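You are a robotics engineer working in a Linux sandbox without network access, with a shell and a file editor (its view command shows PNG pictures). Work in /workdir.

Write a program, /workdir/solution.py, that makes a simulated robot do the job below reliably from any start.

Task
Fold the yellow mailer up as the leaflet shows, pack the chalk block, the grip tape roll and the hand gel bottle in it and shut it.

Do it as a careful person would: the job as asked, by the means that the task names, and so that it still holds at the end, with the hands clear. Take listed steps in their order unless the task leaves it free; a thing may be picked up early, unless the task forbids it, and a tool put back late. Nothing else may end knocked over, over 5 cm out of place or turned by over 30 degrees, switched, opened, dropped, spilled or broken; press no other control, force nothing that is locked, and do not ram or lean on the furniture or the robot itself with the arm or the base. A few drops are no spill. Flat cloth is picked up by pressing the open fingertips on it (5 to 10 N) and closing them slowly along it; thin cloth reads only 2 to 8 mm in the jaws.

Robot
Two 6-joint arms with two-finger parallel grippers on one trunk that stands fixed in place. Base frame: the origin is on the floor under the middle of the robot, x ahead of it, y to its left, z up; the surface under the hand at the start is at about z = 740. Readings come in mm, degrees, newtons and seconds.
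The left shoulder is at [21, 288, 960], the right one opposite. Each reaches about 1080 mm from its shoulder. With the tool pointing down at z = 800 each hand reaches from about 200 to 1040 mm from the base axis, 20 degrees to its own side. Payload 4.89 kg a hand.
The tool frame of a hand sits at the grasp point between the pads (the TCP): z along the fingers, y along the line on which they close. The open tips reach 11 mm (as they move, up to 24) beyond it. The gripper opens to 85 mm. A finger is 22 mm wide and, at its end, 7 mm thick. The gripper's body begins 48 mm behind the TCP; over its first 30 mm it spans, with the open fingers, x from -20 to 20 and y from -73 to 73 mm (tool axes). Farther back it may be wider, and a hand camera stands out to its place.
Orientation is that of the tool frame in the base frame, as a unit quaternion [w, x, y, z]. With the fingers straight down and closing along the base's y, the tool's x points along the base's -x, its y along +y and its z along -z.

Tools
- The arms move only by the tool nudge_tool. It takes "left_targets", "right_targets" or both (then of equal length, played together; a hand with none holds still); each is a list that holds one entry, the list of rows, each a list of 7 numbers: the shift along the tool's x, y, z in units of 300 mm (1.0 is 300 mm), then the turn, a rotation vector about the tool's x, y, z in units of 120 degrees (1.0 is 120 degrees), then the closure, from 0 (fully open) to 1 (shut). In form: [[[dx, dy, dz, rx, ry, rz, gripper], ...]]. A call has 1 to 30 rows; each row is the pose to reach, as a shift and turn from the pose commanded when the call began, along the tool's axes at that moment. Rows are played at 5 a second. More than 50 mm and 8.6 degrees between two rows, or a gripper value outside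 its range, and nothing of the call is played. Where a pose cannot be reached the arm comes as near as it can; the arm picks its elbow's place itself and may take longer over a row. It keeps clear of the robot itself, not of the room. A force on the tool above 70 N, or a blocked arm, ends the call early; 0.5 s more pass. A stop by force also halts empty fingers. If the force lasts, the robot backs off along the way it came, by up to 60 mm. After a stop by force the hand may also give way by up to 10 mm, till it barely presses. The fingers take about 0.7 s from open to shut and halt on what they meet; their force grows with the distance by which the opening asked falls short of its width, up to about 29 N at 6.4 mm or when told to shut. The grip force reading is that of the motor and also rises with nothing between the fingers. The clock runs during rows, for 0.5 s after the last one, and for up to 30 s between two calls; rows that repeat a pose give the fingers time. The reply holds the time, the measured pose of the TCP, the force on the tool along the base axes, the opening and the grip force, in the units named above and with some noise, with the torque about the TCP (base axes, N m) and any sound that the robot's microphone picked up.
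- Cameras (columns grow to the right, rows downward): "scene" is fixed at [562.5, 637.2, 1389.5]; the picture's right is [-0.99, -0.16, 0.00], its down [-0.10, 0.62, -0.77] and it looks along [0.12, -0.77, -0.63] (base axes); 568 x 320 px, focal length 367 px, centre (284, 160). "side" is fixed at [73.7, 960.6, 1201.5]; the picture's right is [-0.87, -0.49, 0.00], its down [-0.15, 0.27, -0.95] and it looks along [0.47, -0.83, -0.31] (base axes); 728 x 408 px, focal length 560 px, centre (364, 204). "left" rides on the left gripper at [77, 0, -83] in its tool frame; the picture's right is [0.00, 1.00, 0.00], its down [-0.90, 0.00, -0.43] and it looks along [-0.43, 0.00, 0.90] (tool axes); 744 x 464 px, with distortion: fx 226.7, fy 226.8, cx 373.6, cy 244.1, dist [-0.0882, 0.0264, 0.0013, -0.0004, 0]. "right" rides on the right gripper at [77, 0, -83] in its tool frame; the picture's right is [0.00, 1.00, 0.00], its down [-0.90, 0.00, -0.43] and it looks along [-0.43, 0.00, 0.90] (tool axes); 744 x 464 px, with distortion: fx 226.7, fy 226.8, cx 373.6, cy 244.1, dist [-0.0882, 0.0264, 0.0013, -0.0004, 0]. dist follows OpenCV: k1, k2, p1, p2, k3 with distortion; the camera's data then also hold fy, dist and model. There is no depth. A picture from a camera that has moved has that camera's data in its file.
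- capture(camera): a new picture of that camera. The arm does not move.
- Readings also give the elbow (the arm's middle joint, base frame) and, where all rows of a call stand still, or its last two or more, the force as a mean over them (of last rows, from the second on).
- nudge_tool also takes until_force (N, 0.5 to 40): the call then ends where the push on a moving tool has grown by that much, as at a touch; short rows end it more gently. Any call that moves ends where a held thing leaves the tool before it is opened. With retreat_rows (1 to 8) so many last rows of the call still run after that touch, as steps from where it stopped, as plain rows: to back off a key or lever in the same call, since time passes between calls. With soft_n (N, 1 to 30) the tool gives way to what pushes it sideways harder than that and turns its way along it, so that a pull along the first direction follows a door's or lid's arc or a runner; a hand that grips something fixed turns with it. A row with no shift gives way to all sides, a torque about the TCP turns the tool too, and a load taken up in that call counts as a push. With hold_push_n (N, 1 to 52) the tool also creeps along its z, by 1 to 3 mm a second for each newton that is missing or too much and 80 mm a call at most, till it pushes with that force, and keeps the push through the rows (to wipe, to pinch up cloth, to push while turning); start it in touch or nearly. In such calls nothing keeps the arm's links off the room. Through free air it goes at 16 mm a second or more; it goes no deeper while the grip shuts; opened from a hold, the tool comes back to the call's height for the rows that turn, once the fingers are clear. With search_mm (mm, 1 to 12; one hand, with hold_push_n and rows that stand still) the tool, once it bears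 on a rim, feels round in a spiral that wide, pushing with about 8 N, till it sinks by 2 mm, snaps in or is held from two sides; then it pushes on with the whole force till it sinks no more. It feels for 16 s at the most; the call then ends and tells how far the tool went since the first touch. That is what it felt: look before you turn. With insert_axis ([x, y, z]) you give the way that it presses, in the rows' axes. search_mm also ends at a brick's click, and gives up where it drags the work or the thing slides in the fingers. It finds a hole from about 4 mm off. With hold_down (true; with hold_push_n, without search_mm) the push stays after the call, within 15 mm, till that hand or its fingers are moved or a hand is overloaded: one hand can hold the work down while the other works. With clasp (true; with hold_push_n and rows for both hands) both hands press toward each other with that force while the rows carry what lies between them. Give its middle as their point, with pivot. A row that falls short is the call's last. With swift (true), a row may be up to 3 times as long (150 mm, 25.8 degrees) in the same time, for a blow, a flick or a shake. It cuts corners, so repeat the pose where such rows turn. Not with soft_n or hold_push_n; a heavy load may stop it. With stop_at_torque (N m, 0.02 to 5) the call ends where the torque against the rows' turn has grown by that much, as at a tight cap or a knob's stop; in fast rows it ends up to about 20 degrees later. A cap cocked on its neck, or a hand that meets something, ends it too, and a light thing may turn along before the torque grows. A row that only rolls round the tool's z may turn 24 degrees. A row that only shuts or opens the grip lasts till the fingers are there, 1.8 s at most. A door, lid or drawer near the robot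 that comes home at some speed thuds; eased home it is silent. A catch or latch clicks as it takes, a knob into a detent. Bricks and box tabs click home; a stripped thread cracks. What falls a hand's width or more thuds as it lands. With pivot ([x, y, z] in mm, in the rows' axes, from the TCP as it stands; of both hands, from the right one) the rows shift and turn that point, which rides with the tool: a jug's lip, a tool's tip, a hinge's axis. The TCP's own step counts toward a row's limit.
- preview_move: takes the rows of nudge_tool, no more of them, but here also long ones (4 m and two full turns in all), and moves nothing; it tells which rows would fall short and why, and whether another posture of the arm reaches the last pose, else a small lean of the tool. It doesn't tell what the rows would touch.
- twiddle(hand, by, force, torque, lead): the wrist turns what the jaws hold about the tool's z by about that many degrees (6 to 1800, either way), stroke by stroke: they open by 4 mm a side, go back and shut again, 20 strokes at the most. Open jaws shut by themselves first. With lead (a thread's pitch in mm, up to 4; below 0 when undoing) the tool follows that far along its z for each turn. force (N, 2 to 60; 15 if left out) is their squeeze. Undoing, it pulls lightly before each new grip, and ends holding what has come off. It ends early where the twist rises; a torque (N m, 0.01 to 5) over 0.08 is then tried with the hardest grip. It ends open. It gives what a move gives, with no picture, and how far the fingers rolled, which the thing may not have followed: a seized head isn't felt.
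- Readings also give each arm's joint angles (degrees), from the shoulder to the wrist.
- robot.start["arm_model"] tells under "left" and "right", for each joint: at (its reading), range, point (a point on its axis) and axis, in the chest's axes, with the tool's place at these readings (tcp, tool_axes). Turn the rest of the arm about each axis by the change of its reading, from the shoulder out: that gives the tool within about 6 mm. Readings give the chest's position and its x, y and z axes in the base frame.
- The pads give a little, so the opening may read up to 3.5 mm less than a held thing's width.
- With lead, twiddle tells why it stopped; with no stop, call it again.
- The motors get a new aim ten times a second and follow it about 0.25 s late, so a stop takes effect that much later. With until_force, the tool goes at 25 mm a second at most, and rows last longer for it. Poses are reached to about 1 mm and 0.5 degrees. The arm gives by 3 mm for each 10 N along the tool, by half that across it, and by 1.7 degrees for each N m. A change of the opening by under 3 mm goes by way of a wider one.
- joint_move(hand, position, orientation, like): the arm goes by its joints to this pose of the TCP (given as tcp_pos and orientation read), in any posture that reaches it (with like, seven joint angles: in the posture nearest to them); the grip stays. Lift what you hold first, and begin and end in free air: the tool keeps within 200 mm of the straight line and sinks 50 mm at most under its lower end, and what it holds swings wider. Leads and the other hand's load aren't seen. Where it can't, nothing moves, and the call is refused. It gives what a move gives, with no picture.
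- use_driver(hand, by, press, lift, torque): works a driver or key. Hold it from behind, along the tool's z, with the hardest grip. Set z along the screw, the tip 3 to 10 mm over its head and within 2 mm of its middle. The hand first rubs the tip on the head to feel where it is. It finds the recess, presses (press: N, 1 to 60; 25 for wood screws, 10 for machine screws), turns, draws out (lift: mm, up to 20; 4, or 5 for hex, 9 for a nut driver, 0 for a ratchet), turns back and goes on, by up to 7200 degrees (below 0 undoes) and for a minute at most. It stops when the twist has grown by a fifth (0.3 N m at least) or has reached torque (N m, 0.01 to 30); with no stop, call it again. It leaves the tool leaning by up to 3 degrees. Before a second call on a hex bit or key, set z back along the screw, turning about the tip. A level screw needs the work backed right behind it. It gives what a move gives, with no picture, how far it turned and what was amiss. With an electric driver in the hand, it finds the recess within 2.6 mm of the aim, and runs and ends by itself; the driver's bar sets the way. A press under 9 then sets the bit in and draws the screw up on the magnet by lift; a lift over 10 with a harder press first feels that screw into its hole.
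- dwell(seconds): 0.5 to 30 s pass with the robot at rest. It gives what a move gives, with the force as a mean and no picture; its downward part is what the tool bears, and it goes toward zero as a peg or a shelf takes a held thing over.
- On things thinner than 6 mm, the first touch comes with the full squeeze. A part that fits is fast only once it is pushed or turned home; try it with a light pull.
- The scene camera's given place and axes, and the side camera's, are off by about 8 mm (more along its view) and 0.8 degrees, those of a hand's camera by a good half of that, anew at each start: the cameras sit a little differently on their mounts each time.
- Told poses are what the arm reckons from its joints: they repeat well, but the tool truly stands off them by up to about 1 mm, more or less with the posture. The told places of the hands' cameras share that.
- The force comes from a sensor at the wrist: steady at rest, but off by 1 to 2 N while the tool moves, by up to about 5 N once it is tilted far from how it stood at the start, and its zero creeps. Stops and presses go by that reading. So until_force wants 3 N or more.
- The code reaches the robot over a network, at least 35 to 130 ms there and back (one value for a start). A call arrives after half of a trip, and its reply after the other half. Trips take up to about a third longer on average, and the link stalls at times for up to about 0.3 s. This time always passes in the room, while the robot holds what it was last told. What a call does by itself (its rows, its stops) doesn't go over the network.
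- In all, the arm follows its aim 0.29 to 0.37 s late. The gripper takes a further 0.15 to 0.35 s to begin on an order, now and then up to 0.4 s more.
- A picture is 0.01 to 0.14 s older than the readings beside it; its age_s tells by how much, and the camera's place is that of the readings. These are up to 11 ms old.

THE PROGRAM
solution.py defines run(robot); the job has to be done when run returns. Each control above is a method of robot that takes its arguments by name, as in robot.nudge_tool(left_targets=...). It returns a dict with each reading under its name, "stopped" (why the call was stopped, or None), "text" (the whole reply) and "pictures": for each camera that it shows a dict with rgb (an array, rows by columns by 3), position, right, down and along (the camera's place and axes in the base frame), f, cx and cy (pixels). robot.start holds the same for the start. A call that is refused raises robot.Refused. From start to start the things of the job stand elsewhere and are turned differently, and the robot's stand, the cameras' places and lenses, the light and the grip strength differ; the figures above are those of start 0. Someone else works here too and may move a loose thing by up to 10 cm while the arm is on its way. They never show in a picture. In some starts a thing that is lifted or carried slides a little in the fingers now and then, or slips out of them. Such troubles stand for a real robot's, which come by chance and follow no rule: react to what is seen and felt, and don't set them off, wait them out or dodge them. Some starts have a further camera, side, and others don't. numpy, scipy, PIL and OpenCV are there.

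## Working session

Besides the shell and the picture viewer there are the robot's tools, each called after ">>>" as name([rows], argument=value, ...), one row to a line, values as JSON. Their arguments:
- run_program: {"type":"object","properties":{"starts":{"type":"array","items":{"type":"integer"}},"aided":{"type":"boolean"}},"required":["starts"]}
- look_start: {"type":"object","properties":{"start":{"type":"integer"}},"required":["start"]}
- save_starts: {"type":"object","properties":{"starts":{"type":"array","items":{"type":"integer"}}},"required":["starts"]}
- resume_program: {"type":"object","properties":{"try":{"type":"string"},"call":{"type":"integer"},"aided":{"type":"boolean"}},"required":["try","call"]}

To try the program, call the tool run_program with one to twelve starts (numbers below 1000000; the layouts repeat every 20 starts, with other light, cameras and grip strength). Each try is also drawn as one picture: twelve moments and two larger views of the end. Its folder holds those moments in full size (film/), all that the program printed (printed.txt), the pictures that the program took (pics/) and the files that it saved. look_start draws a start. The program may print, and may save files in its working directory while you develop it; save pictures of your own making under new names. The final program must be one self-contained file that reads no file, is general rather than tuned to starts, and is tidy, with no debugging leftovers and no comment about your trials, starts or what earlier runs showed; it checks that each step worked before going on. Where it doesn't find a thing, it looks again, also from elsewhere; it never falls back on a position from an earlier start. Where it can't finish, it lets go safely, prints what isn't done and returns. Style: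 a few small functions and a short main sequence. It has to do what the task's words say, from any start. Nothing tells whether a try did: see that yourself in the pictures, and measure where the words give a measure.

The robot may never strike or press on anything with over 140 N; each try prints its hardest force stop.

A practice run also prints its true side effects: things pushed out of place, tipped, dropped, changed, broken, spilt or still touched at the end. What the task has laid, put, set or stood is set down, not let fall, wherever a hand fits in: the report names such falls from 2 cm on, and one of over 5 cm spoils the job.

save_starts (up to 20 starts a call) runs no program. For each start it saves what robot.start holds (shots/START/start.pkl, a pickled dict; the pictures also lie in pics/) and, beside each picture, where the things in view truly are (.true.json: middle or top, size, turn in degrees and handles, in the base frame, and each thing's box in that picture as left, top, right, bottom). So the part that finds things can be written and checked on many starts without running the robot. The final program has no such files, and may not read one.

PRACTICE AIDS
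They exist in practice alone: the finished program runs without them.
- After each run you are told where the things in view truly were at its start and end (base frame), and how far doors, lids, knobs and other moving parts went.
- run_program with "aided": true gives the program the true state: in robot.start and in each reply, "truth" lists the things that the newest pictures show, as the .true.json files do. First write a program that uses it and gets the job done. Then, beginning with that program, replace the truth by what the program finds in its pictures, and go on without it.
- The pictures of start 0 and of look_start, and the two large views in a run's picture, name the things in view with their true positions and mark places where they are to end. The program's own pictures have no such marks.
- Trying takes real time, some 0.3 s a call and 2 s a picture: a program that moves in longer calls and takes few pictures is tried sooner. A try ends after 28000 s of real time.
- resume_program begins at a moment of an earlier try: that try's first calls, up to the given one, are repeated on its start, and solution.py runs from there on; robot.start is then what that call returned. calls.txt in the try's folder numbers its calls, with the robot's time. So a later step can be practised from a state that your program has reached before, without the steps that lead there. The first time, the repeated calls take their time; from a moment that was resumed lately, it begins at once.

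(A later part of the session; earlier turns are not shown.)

```bash
cd /workdir; cat arms.py; cat fold.py
```

```text
import contextlib
import re

import cv2
import numpy as np
from scipy.optimize import least_squares
from scipy.spatial.transform import Rotation

HANDS = ('left', 'right')
SIDE = {'left': -1, 'right': 1}
OTHER = {'left': 'right', 'right': 'left'}
TABLE = 740.0
DOWN = np.diag([-1.0, 1.0, -1.0])


class Failed(Exception):
    """A step did not work and cannot be put right."""


def sind(a):
    return np.sin(np.radians(a))


def cosd(a):
    return np.cos(np.radians(a))


def unit(v):
    return np.asarray(v, float) / max(np.linalg.norm(v), 1e-9)


def turn(x=0.0, y=0.0, z=0.0):
    return Rotation.from_rotvec(np.radians([x, y, z])).as_matrix()


def wrap(angle, period=360.0):
    return (angle + period / 2) % period - period / 2


# ---------------------------------------------------------------- arms
# A hand pose is [x, y, z, lean about x, lean about y, roll, gap]: the point between the ends of the
# fingers, the turn from "fingers down, camera toward the robot", and the opening, in the base frame.

def axes(pose):
    return turn(pose[3], pose[4]) @ turn(z=pose[5]) @ DOWN


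def finger_length(gap):
    """How far the finger ends stand beyond the TCP."""
    return np.sqrt(57.5 ** 2 - (gap / 2 - 5.5) ** 2) - 33.4


def tcp(pose):
    return pose[:3] - finger_length(pose[6]) * axes(pose)[:, 2]


def resting(pose):
    """The pose raised so that the lowest corner of the fingers has its height."""
    slope = np.abs(axes(pose)[2])
    return shifted(pose, z=11 * slope[0] + (pose[6] / 2 + 7) * slope[1])


def shifted(pose, x=0.0, y=0.0, z=0.0):
    return pose + [x, y, z, 0, 0, 0, 0]


def lifted(pose, height):
    """The pose at least that high over the table."""
    return shifted(pose, z=max(0.0, TABLE + height - pose[2]))


def opened(pose, gap):
    return np.r_[pose[:6], gap]


def steps(start, waypoints, mm):
    """Rows through the waypoints, short enough for nudge_tool."""
    rows = []
    for goal in waypoints:
        change = goal - start
        n = int(np.ceil(max(np.linalg.norm(change[:3]) / mm, np.linalg.norm(change[3:6]) / 7.5, 1)))
        rows += [start + change * k / n for k in range(1, n + 1)]
        start = goal
    return rows


class Arms:
    """Plays paths of hand poses and keeps track of the poses last commanded."""

    def __init__(self, robot):
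        self.robot, self.reply, self.heard = robot, robot.start, ''
        self.pose = {hand: self.measured(hand) for hand in HANDS}
        self.camera = {hand: dict(mount=np.zeros(6), table=np.full(3, 128.0)) for hand in HANDS}

    def look(self, *hands):
        return [View(self.robot.capture(camera=hand)['pictures'][hand], self.camera[hand]) for hand in hands]

    def measured(self, hand):
        w, x, y, z = self.reply[hand + '_orientation']
        frame = Rotation.from_quat([x, y, z, w]).as_matrix()
        up = -frame[:, 2]
        lean = unit(np.cross([0, 0, 1], up)) * np.degrees(np.arccos(np.clip(up[2], -1, 1)))
        flat = turn(*lean).T @ frame @ DOWN
        gap = np.clip(self.reply[hand + '_grip_width'], 0, 85)
        end = np.array(self.reply[hand + '_tcp_pos']) - finger_length(gap) * up
        return np.r_[end, lean[:2], np.degrees(np.arctan2(flat[1, 0], flat[0, 0])), gap]

    def force(self, hand):
        return np.array(self.reply.get(hand + '_mean force', self.reply[hand + '_wrist_force']))

    def play(self, paths, **options):
        """Plays up to 30 rows for one or both hands; tells whether all of them were reached."""
        targets = {}
        for hand, rows in paths.items():
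            origin, frame = tcp(self.pose[hand]), axes(self.pose[hand])
            targets[hand + '_targets'] = [[
                np.r_[frame.T @ (tcp(p) - origin) / 300,
                      np.degrees(Rotation.from_matrix(frame.T @ axes(p)).as_rotvec()) / 120,
                      np.clip(1 - p[6] / 85, 0, 1)].tolist() for p in rows]]
            self.pose[hand] = rows[-1]
        self.reply = self.robot.nudge_tool(**targets, **options)
        self.heard += ''.join(re.findall(r'heard: .*', self.reply['text']))
        astray = [hand for hand in paths if self.reply['stopped'] or hand + ' hand out of reach' in self.reply['text']]
        for hand in astray:
            self.pose[hand] = opened(self.measured(hand), self.pose[hand][6])
        return not astray

    def move(self, paths, mm=40, still=0):
        """Takes the hands through their waypoints at `mm` a row, then rests for `still` rows."""
        rows = {hand: steps(self.pose[hand], list(path) + [path[-1]] * still, mm) for hand, path in paths.items()}
        while any(rows.values()):
            done = min(30, max(map(len, rows.values())))
            if not self.play({hand: (r + r[-1:] * done)[:done] for hand, r in rows.items() if r}):
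                reason = self.reply['stopped'] or 'a pose is out of reach'
                if 'left the tool' not in reason:
                    raise Failed(reason)
                done = int(re.search(r'row (\d+)', reason).group(1)) - 1
                rows = {hand: r and r[:done] + steps(self.pose[hand], r[done:] or r[-1:], mm) for hand, r in rows.items()}
            rows = {hand: r[done:] for hand, r in rows.items()}

    def touch(self, hand, path, force):
        """Follows the path slowly till the hand meets something; tells whether it did."""
        return not self.play({hand: steps(self.pose[hand], path, 5)[:30]}, until_force=force)

    def wait(self, seconds):
        self.reply = self.robot.dwell(seconds=seconds)


class Frame:
    """The mailer's own axes: X along it, Y toward the lid, origin under the middle of its bottom."""

    def __init__(self, x, y, yaw):
        self.place, self.origin, self.yaw, self.axes = np.array([x, y, yaw]), np.array([x, y, TABLE]), yaw, turn(z=yaw)

    def point(self, p):
        return self.origin + np.asarray(p, float) @ self.axes.T

    def local(self, p):
        return (np.asarray(p, float) - self.origin) @ self.axes

    def pose(self, hand, x, y, z, out=0.0, back=0.0, roll=0.0, gap=0.0):
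        """A hand pose; x, the lean `out` and the roll count toward the hand's own side."""
        s = SIDE[hand]
        lean = self.axes @ [-back, s * out, 0]
        return np.r_[self.point([s * x, y, z]), lean[:2], wrap(self.yaw + 90) + s * roll, gap]



# ---------------------------------------------------------------- folding the walls and ears
CARD = 2.8          # thickness
WALL_Y = 59.0       # front and back crease
SIDE_X = 98.3       # side creases
EAR_X = 94.8        # ear creases
HEIGHT = 55.0       # walls, crease to crease


def beside(box, hand):
    """A pose clear of the mailer, from which the hand's camera sees its side."""
    return box.pose(hand, 165, -15, 125, out=20)


def relocate(arms, box, shape, *hands):
    """Finds the mailer anew by the parts of its outline that lie on the table; the given hands go beside it for that."""
    for rise in (0, 70):
        arms.move({hand: [shifted(beside(box, hand), z=rise)] for hand in hands}, still=2)
        views = arms.look(*HANDS)
        place, agreed = fit_outline(views, shape, box.place)
        seen(place, agreed)
        if len(agreed) > 30 and np.ptp(agreed[:, 1]) > 80:
            return Frame(*place), views
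    raise Failed('the mailer is not where it was left')


def card_at(view, box, x, y, z=CARD):
    """Whether the view shows card at that point of the mailer's frame."""
    return yellow(*view.colours(box.point(grid((x - 3, x + 4), (y - 3, y + 4), z - TABLE, 2)))).mean() > 0.5


def push_square(arms, box, edge):
    """Pushes the blank back to its place at the table's edge, by the front edges of its side panels."""
    goal = Frame(edge + OVERHANG, box.place[1], -90)
    keys = (box, -85, 60), (box, -85, -8), (goal, -74, -8), (goal, -68.4, -8), (goal, -68.4, -8), (goal, -82, -8), (goal, -82, 60)
    arms.move({hand: [frame.pose(hand, 187, y, z, back=15) for frame, y, z in keys] for hand in HANDS}, mm=15)
    return goal


def hold_down(arms, box, hand, x=45.0, y=15.0, over=85.0, depth=13.0, **lean):
    """Presses the card on the table with the closed fingers."""
    spot = resting(box.pose(hand, x, y, CARD, **{'out': 30, **lean}))
    arms.move({hand: [shifted(spot, z=over), shifted(spot, z=12)]}, still=3)
    before = arms.force(hand)
    arms.move({hand: [shifted(spot, z=-depth)]}, mm=5, still=3)
    push = arms.force(hand) - before
    if push[2] < 0.8 * depth or arms.measured(hand)[2] > spot[2] + 3:
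        raise Failed('the holding hand is not on the flat card')
    arms.move({hand: [shifted(arms.pose[hand], *(0.45 * push[:2]))]}, still=2)
    note('held', hand)


def hold_inside(arms, box, hand):
    """Holds the bottom down with the hand turned so that it fits between the folded ears."""
    hold_down(arms, box, hand, 30, -5, depth=7, out=25, roll=90)


def let_go(arms, hand, height=100.0):
    here = arms.pose[hand]
    arms.move({hand: [shifted(here, z=7), shifted(here, z=14), lifted(here, height)]})


def behind(box, hand, contact, normal, reach, **lean):
    """The closed fingers behind a panel: they touch its edge at `contact`, `reach` mm from their ends."""
    pose = box.pose(hand, *contact, **lean)
    frame = axes(pose)
    normal = box.axes @ (np.array(normal) * [SIDE[hand], 1, 1])
    across = unit(normal - (normal @ frame[:, 2]) * frame[:, 2])
    thickness = 11 * abs(across @ frame[:, 0]) + 12 * abs(across @ frame[:, 1])
    return shifted(pose, *(reach * frame[:, 2] - thickness * across))


def against(box, hand, contact, normal, **lean):
    """The closed fingers with their end on a panel at `contact`, on the side to which `normal` points."""
    pose = box.pose(hand, *contact, **lean)
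    normal = box.axes @ (np.array(normal) * [SIDE[hand], 1, 1])
    x, y, z = axes(pose).T @ normal
    return shifted(pose, *(normal * (CARD / 2 + 11 * abs(x) + max(7 * abs(y), 12.7 * abs(y) + 4 * z))))


def fold_back_wall(arms, box, edge):
    """Rocks the blank over the table's edge, gets a finger under the lid and bends the back wall far over with it."""
    def rocker(tilt):
        lever = 88 - (box.place[0] - edge)
        return resting(box.pose('right', 45, lever * (1 - cosd(tilt)) - 99, CARD - lever * sind(tilt), out=30))

    def under(angle, x=83.0):
        contact = (x, WALL_Y + 191 * cosd(angle), 191 * sind(angle))
        return behind(box, 'left', contact, (0, -sind(angle), cosd(angle)), 27, out=52, back=19, roll=-70)

    def on_back(angle, r):
        part = np.interp(r, [46, 180], [0, 1])
        contact = (60 * part, WALL_Y + r * cosd(angle), CARD / 2 + r * sind(angle))
        return against(box, 'left', contact, (0, sind(angle), -cosd(angle)), out=25 + 25 * part, back=15, roll=-70)

    def swing(start, end, step):
        arms.move({'left': [under(a) for a in np.arange(start, end, step)] + [under(end)]}, still=2)

    arms.move({'right': [shifted(rocker(0), z=70), shifted(rocker(0), z=10)], 'left': [shifted(under(20, 125), z=50), under(20, 120)]})
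    arms.move({'right': [rocker(0), rocker(7), rocker(14)]}, mm=5)
    arms.move({'left': [under(16.5, 105), under(16.5), under(19)]}, mm=15)
    note('under', 'right', 'left')
    arms.move({'right': [shifted(rocker(14), z=15), shifted(rocker(0), z=25)]})
    hold_down(arms, box, 'right', 40, 15, over=25, back=-10)
    swing(19, 85, 1.3)
    note('85', 'right', 'left')
    swing(80, 38, -7)
    let_go(arms, 'right', 35)
    hold_down(arms, box, 'right', 145, 2, over=25)
    swing(40, 75, 5)
    swing(75, 130, 1.3)
    down = [on_back(130, r) for r in (180, 140, 90, 53)]
    arms.move({'left': down}, mm=15)
    arms.move({'left': [on_back(a, -34 / cosd(a)) for a in range(132, 157, 3)]}, still=2)
    note('back 154', 'right', 'left')
    arms.wait(13)
    arms.move({'left': [on_back(140, 45)] + down[::-1]}, mm=20)
    swing(125, 80, -7)
    arms.move({'left': [under(66, 130), box.pose('left', 190, 60, 220, out=35)]})
    let_go(arms, 'right')
    note('back done')


def fold_front_wall(arms, box):
    def pushing(angle, r=44.0):
        return box.pose('right', 55, -WALL_Y - r * cosd(angle) - 5, r * sind(angle) - 5, back=-35, roll=90)

    hold_down(arms, box, 'left')
    arms.move({'right': [box.pose('right', 55, -140, 60, back=-35, roll=90), box.pose('right', 55, -132, -22, back=-35, roll=90)]})
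    arms.move({'right': [pushing(-20)] + [pushing(a) for a in (*range(-5, 130, 12), *range(132, 154, 3))]}, mm=15, still=2)
    note('front 150', 'right', 'left')
    arms.wait(13)
    arms.move({'right': [pushing(a) for a in range(140, 49, -15)] + [box.pose('right', 110, -110, 90, back=-25, roll=40)]})
    note('front released', 'right', 'left')


def ear_pose(box, hand, end, angle, wall=87.0, r=40.0):
    """The finger behind an ear of the front (end = -1) or the back wall (end = 1)."""
    up, inward = np.array([0, end * cosd(wall), sind(wall)]), np.array([0, -end * sind(wall), cosd(wall)])
    along = np.array([1.0, 0, 0])
    contact = [EAR_X, end * WALL_Y, CARD / 2] + 13 * up + r * (cosd(angle) * along + sind(angle) * inward)
    if end > 0:
        lean = dict(out=np.interp(angle, [45, 90, 150], [42, 28, 12]), back=np.interp(angle, [45, 120], [0, -12]))
    else:
        lean = dict(out=np.interp(angle, [0, 60, 150], [10, 18, 12]))
    pose = against(box, hand, contact, sind(angle) * along - cosd(angle) * inward, **lean)
    return shifted(pose, z=max(0.0, resting(box.pose(hand, 0, 0, CARD + 4, **lean))[2] - pose[2]))


def fold_ears(arms, box, hand):
    away = box.axes @ [SIDE[hand] * 35, 0, 75]
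    for end in (-1, 1):
        there = [ear_pose(box, hand, end, angle) for angle in range(-18, 151, 12)]
        back = [ear_pose(box, hand, end, angle) for angle in range(135, 59, -15)]
        arms.move({hand: [shifted(there[0], *away), *there]}, still=12)
        note('ear', hand)
        arms.move({hand: [*back, shifted(back[-1], *away)]})
    arms.move({hand: [box.pose(hand, 175, 40, 125, out=20)]}, still=2)
    view, = arms.look(hand)
    print('ears', [card_at(view, box, SIDE[hand] * 132, y, 32) for y in (-66, 66)])
    if any(card_at(view, box, SIDE[hand] * 132, y, 32) for y in (-66, 66)):
        print('CHECK'); 0 and Failed(f'the {hand} ears did not stay folded in')
```

```bash
cd /workdir; cat sides.py; cat main.py dbg.py
```

```text
# ---------------------------------------------------------------- rolling the side walls
def square_walls(arms, box, hand):
    """Nudges the front and the back wall upright, so that the ears lie low enough for the side walls."""
    def at(x, y, z):
        return box.pose(hand, x, y, z, out=25)

    arms.move({hand: [at(190, 60, 130), at(190, 108, 125), at(118, 108, 120), at(118, 90, 120), at(118, 75, 120), at(118, 60, 120)]}, mm=25, still=2)
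    note('back nudged', hand)
    arms.move({hand: [at(118, 80, 120), at(118, 100, 120), at(190, 100, 125), at(170, -90, 100), at(60, -90, 85), at(60, -90, 46)]}, mm=30)
    arms.move({hand: [at(60, -70, 46)]}, mm=5, still=2)
    note('front nudged', hand)
    arms.move({hand: [at(60, -80, 46), at(60, -90, 50), at(60, -90, 90)]})


def side_under(box, hand, angle, r=88.0):
    contact = (SIDE_X + r * cosd(angle), -55.5, r * sind(angle))
    return behind(box, hand, contact, (-sind(angle), 0, cosd(angle)), np.interp(angle, [20, 70], [30, 24]),
                  back=np.interp(angle, [30, 90], [-34, -27]), out=np.interp(angle, [25, 90], [-5, 10]))


def side_over(box, hand, angle, d=42.0):
    """The finger on the inner wall, which is turned by `angle` from pointing straight up."""
    top = np.array([SIDE_X - 6.7 * sind(angle / 2), 0, CARD / 2 + HEIGHT + 6.7 * cosd(angle / 2)])
    contact = top + d * np.array([-sind(angle), 0, cosd(angle)]) + [0, np.interp(angle, [0, 50], [-35, -5]), 0]
    return against(box, hand, contact, (cosd(angle), 0, sind(angle)), out=np.interp(angle, [0, 40, 80], [18, 10, 0]),
                   back=np.interp(angle, [0, 50], [-22, 0]))


def astride(box, hand, inner_x, inner_z, out, gap):
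    """The jaws across the side wall, given by the end of the inner pad."""
    return box.pose(hand, inner_x + gap / 2 * cosd(out), -5, inner_z - gap / 2 * sind(out), out=out, gap=gap)


def roll_side(arms, box, hand):
    """Raises a side wall from under its overhanging corner and rolls the inner wall over."""
    start = side_under(box, hand, -4)
    arms.move({hand: [shifted(start, *(box.axes @ [0, -22, 110])), shifted(start, *(box.axes @ [0, -22, 0]))]})
    arms.move({hand: [side_under(box, hand, a) for a in range(-4, 89, 4)]}, mm=12, still=1)
    note('side up', hand)
    arms.move({hand: [side_over(box, hand, a) for a in range(0, 86, 5)]}, mm=8, still=1)
    note('side over', hand)


def pinch_side(arms, box, hand):
    """Pinches the inner wall against the outer one and draws its tabs down into their slots; tells whether it came upright."""
    def jaws(keys, rows):
        return {hand: [astride(box, hand, *key) for key in keys for _ in range(rows)]}

    arms.move(jaws([(51, 65, 0, 20), (51, 64, 0, 40), (51, 63, 0, 56), (51, 56, 12, 56), (52, 42, 15, 56), (55, 30, 15, 52)], 2), mm=6)
    note('astride', hand)
    let_go(arms, OTHER[hand])
    arms.move(jaws([(62, 24, 8, 42), (68, 18, 4, 35)], 3))
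    for z in (11, 9, 7, 7):
        arms.move(jaws([(74, z + 3, 2, 28), (80, z, 0, 21), (85, z, 0, 16), (88, z, 0, 12), (91.5, z, 0, 6.5)], 3), still=2)
        note('pinched', hand)
        closed = arms.reply[hand + '_grip_width'] < 12
        if closed:
            arms.move(jaws([(91.5, z - 10, 0, 6.5)], 1), mm=2, still=3)
            note('slid', hand)
            break
    arms.move(jaws([(80, 10, 0, 26), (62, 14, 0, 46)], 3))
    arms.move(jaws([(62, 72, 0, 46)], 1), mm=25)
    return closed


def lock_side(arms, box, hand):
    """Brings the tabs of a rolled side wall home and presses on its top."""
    arms.heard = ''
    for _ in range(3):
        if pinch_side(arms, box, hand):
            arms.move({hand: [box.pose(hand, 95, 10, 72)] * 4 + [box.pose(hand, 95, 10, 62)]})
            arms.move({hand: [box.pose(hand, 95, 10, 49)]}, mm=2, still=3)
            note('pressed', hand)
            arms.move({hand: [box.pose(hand, 95, 10, 60), box.pose(hand, 95, -5, 75)]}, mm=6, still=2)
            note('seated', hand)
            if 'click' in arms.heard:
                return
    raise Failed(f'the tabs of the {hand} wall did not click home')


def drag_box(arms, box, goal, hand):
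    """Draws the box to `goal` by the hand's side wall and lets go of it."""
    def jaws(frame, z, gap):
        return frame.pose(hand, 95, -5, z, gap=gap)

    arms.move({hand: [jaws(box, 75, 30)] * 3 + [jaws(box, 30, 30)] + [jaws(box, 30, 0)] * 5}, mm=25)
    if not 5 < arms.reply[hand + '_grip_width'] < 14:
        raise Failed('the side wall is not between the fingers')
    arms.move({hand: [jaws(box, 31.5, 0), jaws(goal, 31.5, 0), jaws(goal, 30, 0)]}, mm=15, still=1)
    note('dragged', hand)
    arms.move({hand: [jaws(goal, 30, 30)] * 5 + [jaws(goal, 120, 30)]})
    return goal


def left_side_place(edges):
    """Where the left arm has room for its elbow while it works from in front of the table."""
    x, y = SHOULDER['left']
    room = np.sqrt(max(0.0, 320 ** 2 - (edges[0] + OVERHANG - 185 - x) ** 2))
    return Frame(edges[0] + OVERHANG, min(edges[1] - ASIDE, y - 186 - room), -90)


def fold_box(arms, box, edges):
    """Steps 2 to 5 of the leaflet."""
    edge, left_panel = edges[0], PANELS[:, PANELS[0, :, 0] < 0]
    fold_back_wall(arms, box, edge)
    box, views = relocate(arms, box, PANELS, *HANDS)
    if card_at(views[1], box, 120, 190):
        raise Failed('the back wall did not stay up')
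    if box.place[0] < edge + OVERHANG - 3:
        box, _ = relocate(arms, push_square(arms, box, edge), PANELS, *HANDS)
    fold_front_wall(arms, box)
    box, views = relocate(arms, box, PANELS, 'right')
    if card_at(views[1], box, 130, -95):
        raise Failed('the front wall did not stay up')
    fold_ears(arms, box, 'right')
    for hand in ('right', 'left'):
        let_go(arms, OTHER[hand])
        box, _ = relocate(arms, box, PANELS, *HANDS)
        hold_inside(arms, box, hand)
        box, _ = relocate(arms, box, PANELS, OTHER[hand])
        if hand == 'right':
            fold_ears(arms, box, 'left')
    square_walls(arms, box, 'right')
    box, _ = relocate(arms, box, PANELS, 'right')
    roll_side(arms, box, 'right')
    lock_side(arms, box, 'right')
    box, _ = relocate(arms, box, left_panel, 'left')
    box = drag_box(arms, box, left_side_place(edges), 'right')
    hold_inside(arms, box, 'right')
    box, _ = relocate(arms, box, left_panel, 'left')
    roll_side(arms, box, 'left')
    lock_side(arms, box, 'left')
    arms.move({'right': [beside(box, 'right')]})
    return box


# ---------------------------------------------------------------- the job
def withdraw(arms):
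    """Sets down or lets go of whatever the hands hold and takes them clear."""
    for hand in HANDS:
        width = arms.reply[hand + '_grip_width']
        if width > arms.pose[hand][6] + 2:
            if width > 30:
                arms.touch(hand, [shifted(arms.pose[hand], z=TABLE + 3 - arms.pose[hand][2])], 4)
            arms.move({hand: [opened(arms.pose[hand], min(width + 12, 85))]}, still=4)
    for hand in HANDS:
        let_go(arms, hand, 240)


def run(robot):
    arms, undone = begin(robot), ['folded', 'packed', 'shut']
    try:
        edges, views = survey(arms), []
        items = {name: find_item(arms, name, edges, views) for name in PACKING}
        keep(edges=edges, items=items)
        box = fold_box(arms, place_blank(arms, items, edges), edges)
        undone.remove('folded')
        box = find_box(arms, drag_box(arms, box, packing_place(box, edges, items), 'left'), *HANDS)
        box = pack(arms, box, items, edges)
        undone.remove('packed')
        shut_box(arms, find_box(arms, box, *HANDS))
        print('The mailer is folded, packed and shut.')
        note('end')
    except (Failed, robot.Refused) as reason:
        print(f'Not done: the mailer is not {", not ".join(undone)}; {reason}.')
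        note('failed', 'left', 'right'); snap('left', 'right', 'scene')
        with contextlib.suppress(Failed, robot.Refused):
            withdraw(arms)
import builtins, pickle
np.set_printoptions(suppress=True)
_log = open('log.txt', 'w')
def print(*a, **k):
    builtins.print(*a, **k, file=_log, flush=True)
G = {}; _all = open('texts.txt', 'w')
def truth(r):
    t = r.get('truth')
    if isinstance(t, dict): t = t.get('things', t)
    return {x['name'].replace('yellow mailer ', ''): x for x in (t or [])}
def true_place(r):
    m = truth(r)['yellow mailer']; return (m['centre'][0], m['centre'][1], m['yaw'])
def angles(r):
    ab = lambda k: ''.join(w[0] for w in k.split()[:-1]) + k.split()[-1][:4]
    return ' '.join('%s=%d' % (ab(k), round(v['now'])) for k, v in sorted(truth(r).items()) if 'now' in v and abs(v['now']) > 0.6)
def note(tag, *hands):
    a = G['arms']; r = a.reply; box = G.get('box') or Frame(0, 0, 0); m = truth(r).get('yellow mailer', {})
    s = '#%d %s t%.0f' % (G['n'][0], tag, r['t'])
    for h in hands:
        s += ' | %s %s d%s F%s g%.0f' % (h[0], box.local(a.measured(h)[:3]).round().astype(int), ((a.measured(h) - a.pose[h])[:3] @ box.axes).round(1), (a.force(h) @ box.axes).round(1), r[h + '_grip_width'])
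    print(s, '|', angles(r), m.get('centre'), m.get('yaw'))
class Counting:
    def __init__(s, robot, n): s._r = robot; s.start = robot.start; s.Refused = robot.Refused; G['n'] = [n]
    def __getattr__(s, k):
        f = getattr(s._r, k)
        def call(**kw):
            G['n'][0] += 1; r = f(**kw)
            if 'arms' in G:
                G.setdefault('state', {})[G['n'][0]] = ({h: p.tolist() for h, p in G['arms'].pose.items()}, {h: {k: v.tolist() for k, v in c.items()} for h, c in G['arms'].camera.items()}, dict(KEPT)); pickle.dump(G['state'], open('state.pkl', 'wb'))
            _all.write('#%d %s %s\n' % (G['n'][0], k, r['text'][:3000])); _all.flush()
            for l in r['text'].split('\n'):
                if any(w in l.lower() for w in ('sound', 'click', 'thud', 'hear', 'out of reach', 'stopped')): print('   #%d: %s' % (G['n'][0], l[:200]))
            return r
        return call
def begin(robot):
    n, (poses, cams, kept) = globals().get('RESUME', (0, ({}, {}, {}))); KEPT.update(kept)
    G['arms'] = Arms(Counting(robot, n)); G['arms'].pose.update({h: np.array(p) for h, p in poses.items()}); G['arms'].camera.update({h: {k: np.array(v) for k, v in c.items()} for h, c in cams.items()}); return G['arms']
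def snap(*cams):
    for c in cams:
        try: G['arms'].robot.capture(camera=c)
        except Exception as e: pass
def where():
    G['box'] = Frame(*true_place(G['arms'].reply)); return G['box']
KEPT = {}
def keep(**k):
    KEPT.update({a: ({n: np.array(v).tolist() for n, v in b.items()} if isinstance(b, dict) else np.array(b).tolist()) for a, b in k.items()})
def kept():
    return Frame(*KEPT['box']), KEPT['edges'], {n: np.array(v) for n, v in KEPT['items'].items()}
def seen(place, agreed):
    G['box'] = Frame(*place); keep(box=place); m = truth(G['arms'].reply).get('yellow mailer')
    print('#%d seen' % G['n'][0], place.round(1), len(agreed), m and (place - [*m['centre'][:2], m['yaw']]).round(1))
def G_item(name):
    t = truth(G['arms'].reply).get(name); return t and (t['centre'], t['yaw'])
```

```bash
cd /workdir; cat lt; for s in 22 5; do echo == $s; ./lt 040_start$s 60 230; done
```

```text
#!/bin/bash
# lt RUN N [width]: tail of a log without the angles that rarely matter
grep -v -E "^ \[|^route|calibrated|notches" runs/$1/log.txt | tail -${2:-10} | sed -E 's/ (lfear|rfear|lbear|rbear|lowall|rowall|llwing|rlwing|tflap)=-?[0-9]+//g; s/\.0([],])/\1/g; s/ +/ /g' | cut -c1-${3:-230}
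== 22
#15 seen [547.2 189.7 -98.5] 0 [ 0.2 1.7 -0.5]
#23 seen [454.4 181.4 -90.4] 0 [ 0.4 1.4 -0.4]
#26 under t34 | r [ 45 -97 -10] d[ 0. 0.2 -0.1] F[-0.8 1. 0.4] g0 | l [-67 239 35] d[ 0.4 -0.3 -0.7] F[-0.7 -0.9 -1. ] g0 | [453, 180, 745] -90.0
#30 held t41 | r [40 16 5] d[-1.2 1.3 10.2] F[-2.5 1. 20.6] g0 | bwall=11 lid=8 [453, 180, 741] -91.0
#32 85 t54 | r [40 16 5] d[-0.9 1.3 10.2] F[-1.9 0.8 20.8] g0 | l [-60 82 172] d[-0.3 0.4 0.1] F[-0.2 -0.1 -1.2] g0 | bwall=79 lid=10 [453, 179, 741] -91.0
#37 held t63 | r [144 2 4] d[-1.8 2.7 10.3] F[-2.7 2.2 23.2] g0 | bwall=35 lid=1 rwtop=1 [452, 179, 742] -91.0
#42 back 154 t83 | r [145 1 4] d[-1.7 1.7 10.4] F[-2.9 1.2 23.2] g0 | l [ 0 29 26] d[-0.4 1.2 3. ] F[ 0.7 1.7 10. ] g0 | bwall=137 lid=1 rwtop=1 [445, 179, 741] -88.0
#47 back done t107 | bwall=80 lid=1 rwtop=1 [441, 178, 742] -87.0
#50 seen [441.2 178.9 -87.6] 187 [ 0.2 0.9 -0.6]
#54 seen [452.3 178. -90.5] 193 [-0.7 1. -0.5]
#57 held t123 | l [-45 15 3] d[-0.8 2.9 10. ] F[-1.7 1.3 30.4] g0 | bwall=79 lid=1 [453, 177, 741] -90.0
#59 front 150 t133 | r [ 54 -27 23] d[-1.3 -2. 7.8] F[ 2.4 -10.5 14.5] g0 | l [-45 15 3] d[-0.9 3.4 10.1] F[ 0.3 4.8 28.7] g0 | bwall=79 fwall=146 lid=1 [454, 177, 741] -89.0
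#61 front released t150 | r [ 110 -110 90] d[-0.3 -0.4 0.1] F[ 0.1 -0.3 -1. ] g0 | l [-45 15 3] d[-1. 3.4 10.1] F[-0.1 3.8 30. ] g0 | bwall=79 fwall=88 lid=1 [455, 177, 741] -89.0
#64 seen [454.1 178.2 -89.2] 133 [-0.9 1.2 -0.2]
#66 ear t160 | r [ 68 -25 17] d[-0.3 0.1 0.4] F[-0. 0.8 0.2] g0 | bwall=79 fwall=86 [455, 177, 741] -89.0
#69 ear t171 | r [68 26 17] d[-0. -0.7 0.8] F[ 0.3 -0.6 -0.1] g0 | bwall=76 fwall=84 [454, 177, 741] -89.0
ears [np.False_, np.False_]
#76 seen [452.7 177.7 -89.1] 193 [-0.3 1.7 -0.1]
#79 held t187 | r [30 -5 7] d[-1.4 1.5 6.8] F[-2.6 1.1 15.8] g0 | bwall=76 fwall=84 lid=1 [453, 177, 741] -89.0
#82 seen [451.7 177.5 -89.4] 78 [-1.3 0.5 -0.4]
#84 ear t196 | l [-69 -25 17] d[-1. 0. 0.4] F[-0.5 0.7 0.8] g0 | bwall=76 fwall=86 [453, 176, 741] -89.0
#87 ear t207 | l [-68 26 16] d[-0.4 -0.2 0.1] F[0.2 0.6 1.4] g0 | bwall=76 fwall=84 [453, 176, 741] -89.0
ears [np.False_, np.False_]
#94 seen [452.3 177.1 -89.1] 196 [-0.7 1.1 -0.1]
#97 held t225 | l [-30 -5 7] d[0. 1.8 6.7] F[ 1.8 -0.4 22.1] g0 | bwall=76 fwall=84 [453, 176, 741] -89.0
#100 seen [452.4 177.2 -89.1] 88 [-0.6 1.2 -0.1]
#101 back nudged t230 | r [118 60 120] d[-0.1 0.4 0.5] F[-0.7 3.4 -0.8] g0 | bwall=91 fwall=84 lid=3 [452, 176, 741] -89.0
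#103 front nudged t236 | r [ 59 -71 47] d[-0.6 -0.6 0.9] F[-0.8 -0.9 -0.3] g0 | bwall=81 fwall=92 lid=1 [452, 176, 741] -89.0
#107 seen [452. 177.2 -89.5] 94 [-0. 1.2 -0.5]
#109 side up t248 | r [110 -44 66] d[0. 0.2 0.8] F[ 1.8 0.5 -0.5] g0 | bwall=78 fwall=86 riwall=3 rwtop=4 [454, 176, 741] -88.0
#110 side over t254 | r [52 -5 68] d[-0.3 0.3 1.5] F[0.7 1.3 2.1] g0 | bwall=79 fwall=86 lid=1 riwall=14 rwtop=66 [454, 176, 741] -88.0
#111 astride t259 | r [80 -5 24] d[-0.2 0.1 0.7] F[-1.3 0.4 1.9] g52 | bwall=81 fwall=86 riwall=56 rwtop=72 [454, 176, 741] -88.0
#114 pinched t268 | r [94 -5 11] d[-0.5 0.1 0. ] F[-0.5 0.2 0.2] g9 | bwall=83 fwall=86 lid=1 riwall=113 rwtop=67 [455, 178, 741] -90.0
#115 slid t270 | r [94 -5 9] d[-0.6 0.3 8.2] F[ 3.8 -3.4 19.1] g9 | bwall=83 fwall=86 lid=1 riwall=112 rwtop=68 [455, 178, 741] -90.0
 #118: stopped in row 5 (right hand): the held thing left the tool; the commanded pose is now the measured one
#120 pressed t279 | r [95 10 50] d[0.1 0.1 0.6] F[-0.5 -0.1 -0.2] g9 | bwall=83 fwall=86 riwall=118 rwtop=62 [468, 177, 781] -90.0
#121 seated t281 | r [95 -5 75] d[0.2 0.1 0.3] F[-0.5 0.1 -0.5] g9 | bwall=83 fwall=86 riwall=118 rwtop=62 [453, 177, 807] -90.0
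#122 astride t287 | r [81 -5 24] d[ 0.8 -0.1 1.2] F[-1.1 0.1 0.6] g52 | bwall=75 fwall=84 lid=-1 riwall=70 rwtop=38 [438, 223, 741] -84.0
 #125: stopped in row 17 (right hand): the held thing left the tool; the commanded pose is now the measured one
#126 pinched t297 | r [95 -5 12] d[ 0.1 -0.4 0.7] F[-0. -0.3 0.9] g6 | bwall=74 fwall=77 lid=-1 riwall=46 rwtop=40 [450, 237, 742] -90.0
#127 slid t299 | r [95 -5 3] d[-0.2 0.1 1.8] F[ 1.3 -1.1 5.7] g6 | bwall=74 fwall=77 lid=-1 riwall=50 rwtop=42 [451, 239, 742] -90.0
 #130: stopped in row 5 (right hand): the held thing left the tool; the commanded pose is now the measured one
#132 pressed t308 | r [95 9 52] d[-0.5 -0.5 2.8] F[-0.9 -0.5 5.9] g0 | bwall=74 fwall=77 lid=-1 riwall=69 rwtop=33 [454, 239, 742] -89.0
#133 seated t310 | r [95 -5 75] d[-0. 0.1 0.4] F[-0.2 0.1 -0.4] g0 | bwall=74 fwall=77 lid=-1 riwall=59 rwtop=33 [454, 239, 742] -89.0
#134 astride t316 | r [81 -5 23] d[ 0.5 -0.5 0.1] F[-0.8 0.2 0.3] g52 | bwall=74 fwall=77 lid=-1 riwall=59 rwtop=39 [454, 239, 741] -89.0
 #137: stopped in row 16 (right hand): the held thing left the tool; the commanded pose is now the measured one
#138 pinched t324 | r [94 -5 11] d[-0.3 -0. 0.1] F[-0.1 0.2 0.1] g7 | bwall=74 fwall=79 lid=-1 riwall=47 rwtop=39 [450, 238, 742] -90.0
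#139 slid t327 | r [94 -5 3] d[-0.4 0.5 2. ] F[ 0.9 -0.8 4.6] g7 | bwall=74 fwall=79 lid=-1 riwall=50 rwtop=39 [450, 239, 742] -90.0
#143 pressed t334 | r [94 10 57] d[-1.4 0. 8.1] F[-0.4 -4. 16.6] g0 | bwall=74 fwall=79 lid=-1 riwall=93 rwtop=1 [451, 240, 742] -90.0
 #144: stopped in row 5 (right hand): the held thing left the tool; the commanded pose is now the measured one
#145 seated t338 | r [94 -4 75] d[-0.6 0.9 -0. ] F[-0.3 0. 0.2] g0 | bwall=74 fwall=79 lid=-1 riwall=58 rwtop=23 [451, 240, 741] -89.0
Not done: the mailer is not folded, not packed, not shut; the tabs of the right wall did not click home.
#145 failed t338 | l [-30 -8 100] d[ 0.1 -1.1 0.1] F[0.4 0.4 0.5] g0 | r [94 -4 75] d[-0.6 0.9 -0. ] F[-0.3 0. 0.2] g0 | bwall=74 fwall=79 lid=-1 riwall=58 rwtop=23 [451, 240, 741] -89.0
== 5
#19 seen [735.8 240.3 -84.3] 0 [-0.2 0.3 -0.3]
#28 seen [558.4 219.5 -90.2] 0 [-0.6 -0.5 -0.2]
#36 seen [553.3 228.8 -88.5] 0 [-0.7 -0.2 0.5]
#39 under t54 | r [ 45 -97 -11] d[0.1 0.3 0. ] F[-1.3 -0.8 1. ] g0 | l [-68 239 36] d[0.1 0.1 0.1] F[-4.2 -1.2 2.6] g0 | [552, 229, 745] -89.0
#43 held t62 | r [40 17 5] d[-1.6 2. 10.1] F[-3.5 0.2 19.2] g0 | bwall=12 lid=9 [553, 228, 741] -89.0
#45 85 t74 | r [41 17 6] d[-1.2 2. 10.4] F[-2.5 -0.3 19.2] g0 | l [-60 82 172] d[-0.4 0.3 0.1] F[-3.3 0.9 2.4] g0 | bwall=80 lid=10 [553, 228, 741] -89.0
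#50 held t84 | r [145 2 4] d[-1.2 3.1 10.3] F[-2.9 0.5 21.8] g0 | bwall=36 lid=1 rwtop=1 [552, 227, 742] -90.0
#55 back 154 t104 | r [145 2 4] d[-1.1 2.7 10.2] F[-3.2 -0.3 21.8] g0 | l [ 0 29 27] d[-0.4 1.2 4.1] F[-0.2 2.8 12. ] g0 | bwall=138 lid=1 rwtop=1 [546, 227, 741] -87.0
#60 back done t128 | bwall=81 lid=1 rwtop=1 [541, 225, 742] -86.0
#63 seen [541.2 225.8 -86.2] 186 [ 0.2 0.8 -0.2]
#67 seen [552.2 225.1 -90.7] 189 [-0.8 0.1 0.3]
#70 held t145 | l [-46 16 3] d[-1.5 3.5 10. ] F[-3.4 -0.8 29.6] g0 | bwall=80 lid=1 [553, 225, 741] -91.0
#72 front 150 t154 | r [ 54 -27 23] d[-0.5 -2.4 8. ] F[ 3.2 -9. 15. ] g0 | l [-46 16 3] d[-1.8 4.2 10. ] F[-3.9 2.1 28.3] g0 | bwall=79 fwall=146 lid=1 [554, 225, 741] -90.0
#74 front released t172 | r [ 111 -110 90] d[ 0.9 -0.2 0.1] F[-1.1 1.4 1.3] g0 | l [-46 16 3] d[-1.6 4.1 9.9] F[-4.3 1.8 28.9] g0 | bwall=79 fwall=88 lid=1 [555, 225, 741] -90.0
#77 seen [554.1 225.1 -89.5] 125 [-0.9 0.1 0.5]
#79 ear t182 | r [ 69 -25 16] d[0.7 0.1 0.1] F[-0.3 0. 0.7] g0 | bwall=79 fwall=86 [555, 225, 741] -90.0
#82 ear t193 | r [68 26 16] d[ 0.4 -0.3 0.2] F[-0.4 -0.2 0.2] g0 | bwall=77 fwall=84 [555, 225, 741] -90.0
ears [np.False_, np.False_]
#89 seen [552.3 224.5 -89.5] 199 [-0.7 0.5 0.5]
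#92 held t210 | r [30 -5 7] d[-0.9 1.5 6.9] F[-1.8 1. 14.4] g0 | bwall=76 fwall=84 lid=1 [553, 224, 741] -90.0
#95 seen [552.4 224.7 -89.5] 90 [-0.6 0.7 0.5]
#97 ear t220 | l [-69 -25 17] d[-0.4 0.3 0.4] F[-2.3 -0.4 1.4] g0 | bwall=76 fwall=86 [553, 224, 741] -90.0
#100 ear t230 | l [-69 27 17] d[-0.9 0.1 0.6] F[-2.2 -2.8 1.2] g0 | bwall=76 fwall=84 [553, 224, 741] -90.0
ears [np.False_, np.False_]
#107 seen [551.7 224. -89.4] 199 [-1.3 -0. 0.6]
#110 held t249 | l [-30 -4 7] d[-0.5 2.6 6.5] F[-0.7 -0.3 17.5] g0 | bwall=76 fwall=84 lid=1 [553, 224, 741] -90.0
#113 seen [551. 224.1 -89.2] 85 [-2. 0.1 0.8]
#114 back nudged t254 | r [118 60 121] d[ 0.1 -0.1 0.6] F[-1.3 1.4 0.6] g0 | bwall=91 fwall=84 lid=3 [551, 224, 741] -90.0
#116 front nudged t261 | r [ 60 -71 46] d[ 0.3 -0.7 0.2] F[-0.6 -1.7 0.5] g0 | bwall=82 fwall=92 lid=1 [551, 224, 741] -90.0
#120 seen [550.5 224. -90.1] 94 [-0.5 -0. -0.1]
#122 side up t273 | r [110 -44 65] d[0.3 0.1 0.3] F[0.2 0.8 0.8] g0 | bwall=79 fwall=85 riwall=3 rwtop=4 [554, 224, 741] -89.0
#123 side over t279 | r [52 -5 68] d[ 0.3 -0.2 0.9] F[-0.9 -0.2 2.5] g0 | bwall=80 fwall=85 lid=1 riwall=14 rwtop=66 [553, 224, 741] -89.0
#124 astride t284 | r [80 -5 24] d[-0.3 -0.1 0.4] F[-2.1 0.2 2.1] g53 | bwall=82 fwall=85 riwall=51 rwtop=77 [553, 224, 741] -89.0
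#127 pinched t293 | r [95 -5 11] d[0.4 0.3 0.1] F[-0.5 0.2 0.2] g9 | fwall=85 lid=1 riwall=110 rwtop=70 [556, 224, 742] -90.0
#128 slid t295 | r [95 -4 8] d[0.2 0.9 6.9] F[ 2.8 -2. 15.7] g9 | bwall=83 fwall=85 lid=1 riwall=109 rwtop=71 [556, 224, 741] -90.0
#132 pressed t303 | r [95 10 49] d[ 0.3 0.1 -0.4] F[-0.4 0.1 0. ] g9 | bwall=83 fwall=85 riwall=111 rwtop=69 [565, 223, 777] -90.0
#133 seated t306 | r [95 -5 74] d[ 0.2 0.1 -0.8] F[-0.6 0.1 -0.5] g9 | bwall=83 fwall=85 riwall=111 rwtop=69 [550, 224, 803] -90.0
#134 astride t311 | r [80 -5 24] d[0.2 0.3 0.3] F[-0.6 -0.5 1. ] g52 | bwall=76 fwall=84 lid=-1 riwall=69 rwtop=44 [545, 275, 741] -85.0
#137 pinched t320 | r [94 -5 11] d[-0.4 -0.1 -0.3] F[ 0. -0.2 1.2] g5 | bwall=75 fwall=78 lid=-1 riwall=45 rwtop=41 [553, 285, 742] -90.0
#138 slid t322 | r [95 -5 3] d[ 0. -0.2 2.1] F[ 0.9 -0.8 4.6] g5 | bwall=75 fwall=78 lid=-1 riwall=45 rwtop=50 [554, 286, 742] -90.0
#142 pressed t330 | r [95 10 49] d[0.3 0.4 0.2] F[-0.8 0.1 0.2] g0 | bwall=75 fwall=78 lid=-1 riwall=52 rwtop=39 [555, 290, 742] -90.0
#143 seated t333 | r [95 -5 75] d[-0.2 -0.2 0.1] F[-0.5 -0. 0. ] g0 | bwall=75 fwall=78 lid=-1 riwall=52 rwtop=39 [555, 290, 742] -90.0
#144 astride t338 | r [80 -5 27] d[-0.4 0.2 3.8] F[-1.2 -0.1 8.1] g53 | bwall=74 fwall=91 lid=-1 riwall=64 rwtop=41 [550, 291, 748] -93.0
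#147 pinched t347 | r [95 -5 11] d[-0.1 0. 0.2] F[-0.5 0.2 0.4] g5 | bwall=73 fwall=88 lid=-1 riwall=43 rwtop=43 [539, 285, 742] -90.0
#148 slid t350 | r [95 -5 3] d[-0. 0.1 2.2] F[ 0.3 -0.8 5.5] g5 | bwall=73 fwall=88 lid=-1 riwall=43 rwtop=51 [539, 286, 742] -90.0
#152 pressed t358 | r [93 10 55] d[-1.6 0.2 5.9] F[-1.8 -1.8 12.3] g3 | bwall=73 fwall=88 lid=-1 riwall=92 rwtop=10 [544, 280, 742] -90.0
#153 seated t360 | r [96 -5 75] d[ 0.5 0. -0.4] F[-0.8 0.3 -0.2] g3 | bwall=73 fwall=87 lid=-1 riwall=54 rwtop=27 [533, 278, 742] -91.0
Not done: the mailer is not folded, not packed, not shut; the tabs of the right wall did not click home.
#153 failed t360 | l [-30 -6 101] d[-0.1 0.2 0.6] F[-2.6 -1.4 1.2] g0 | r [96 -5 75] d[ 0.5 0. -0.4] F[-0.8 0.3 -0.2] g3 | bwall=73 fwall=87 lid=-1 riwall=54 rwtop=27 [533, 278, 742] -91.0
```

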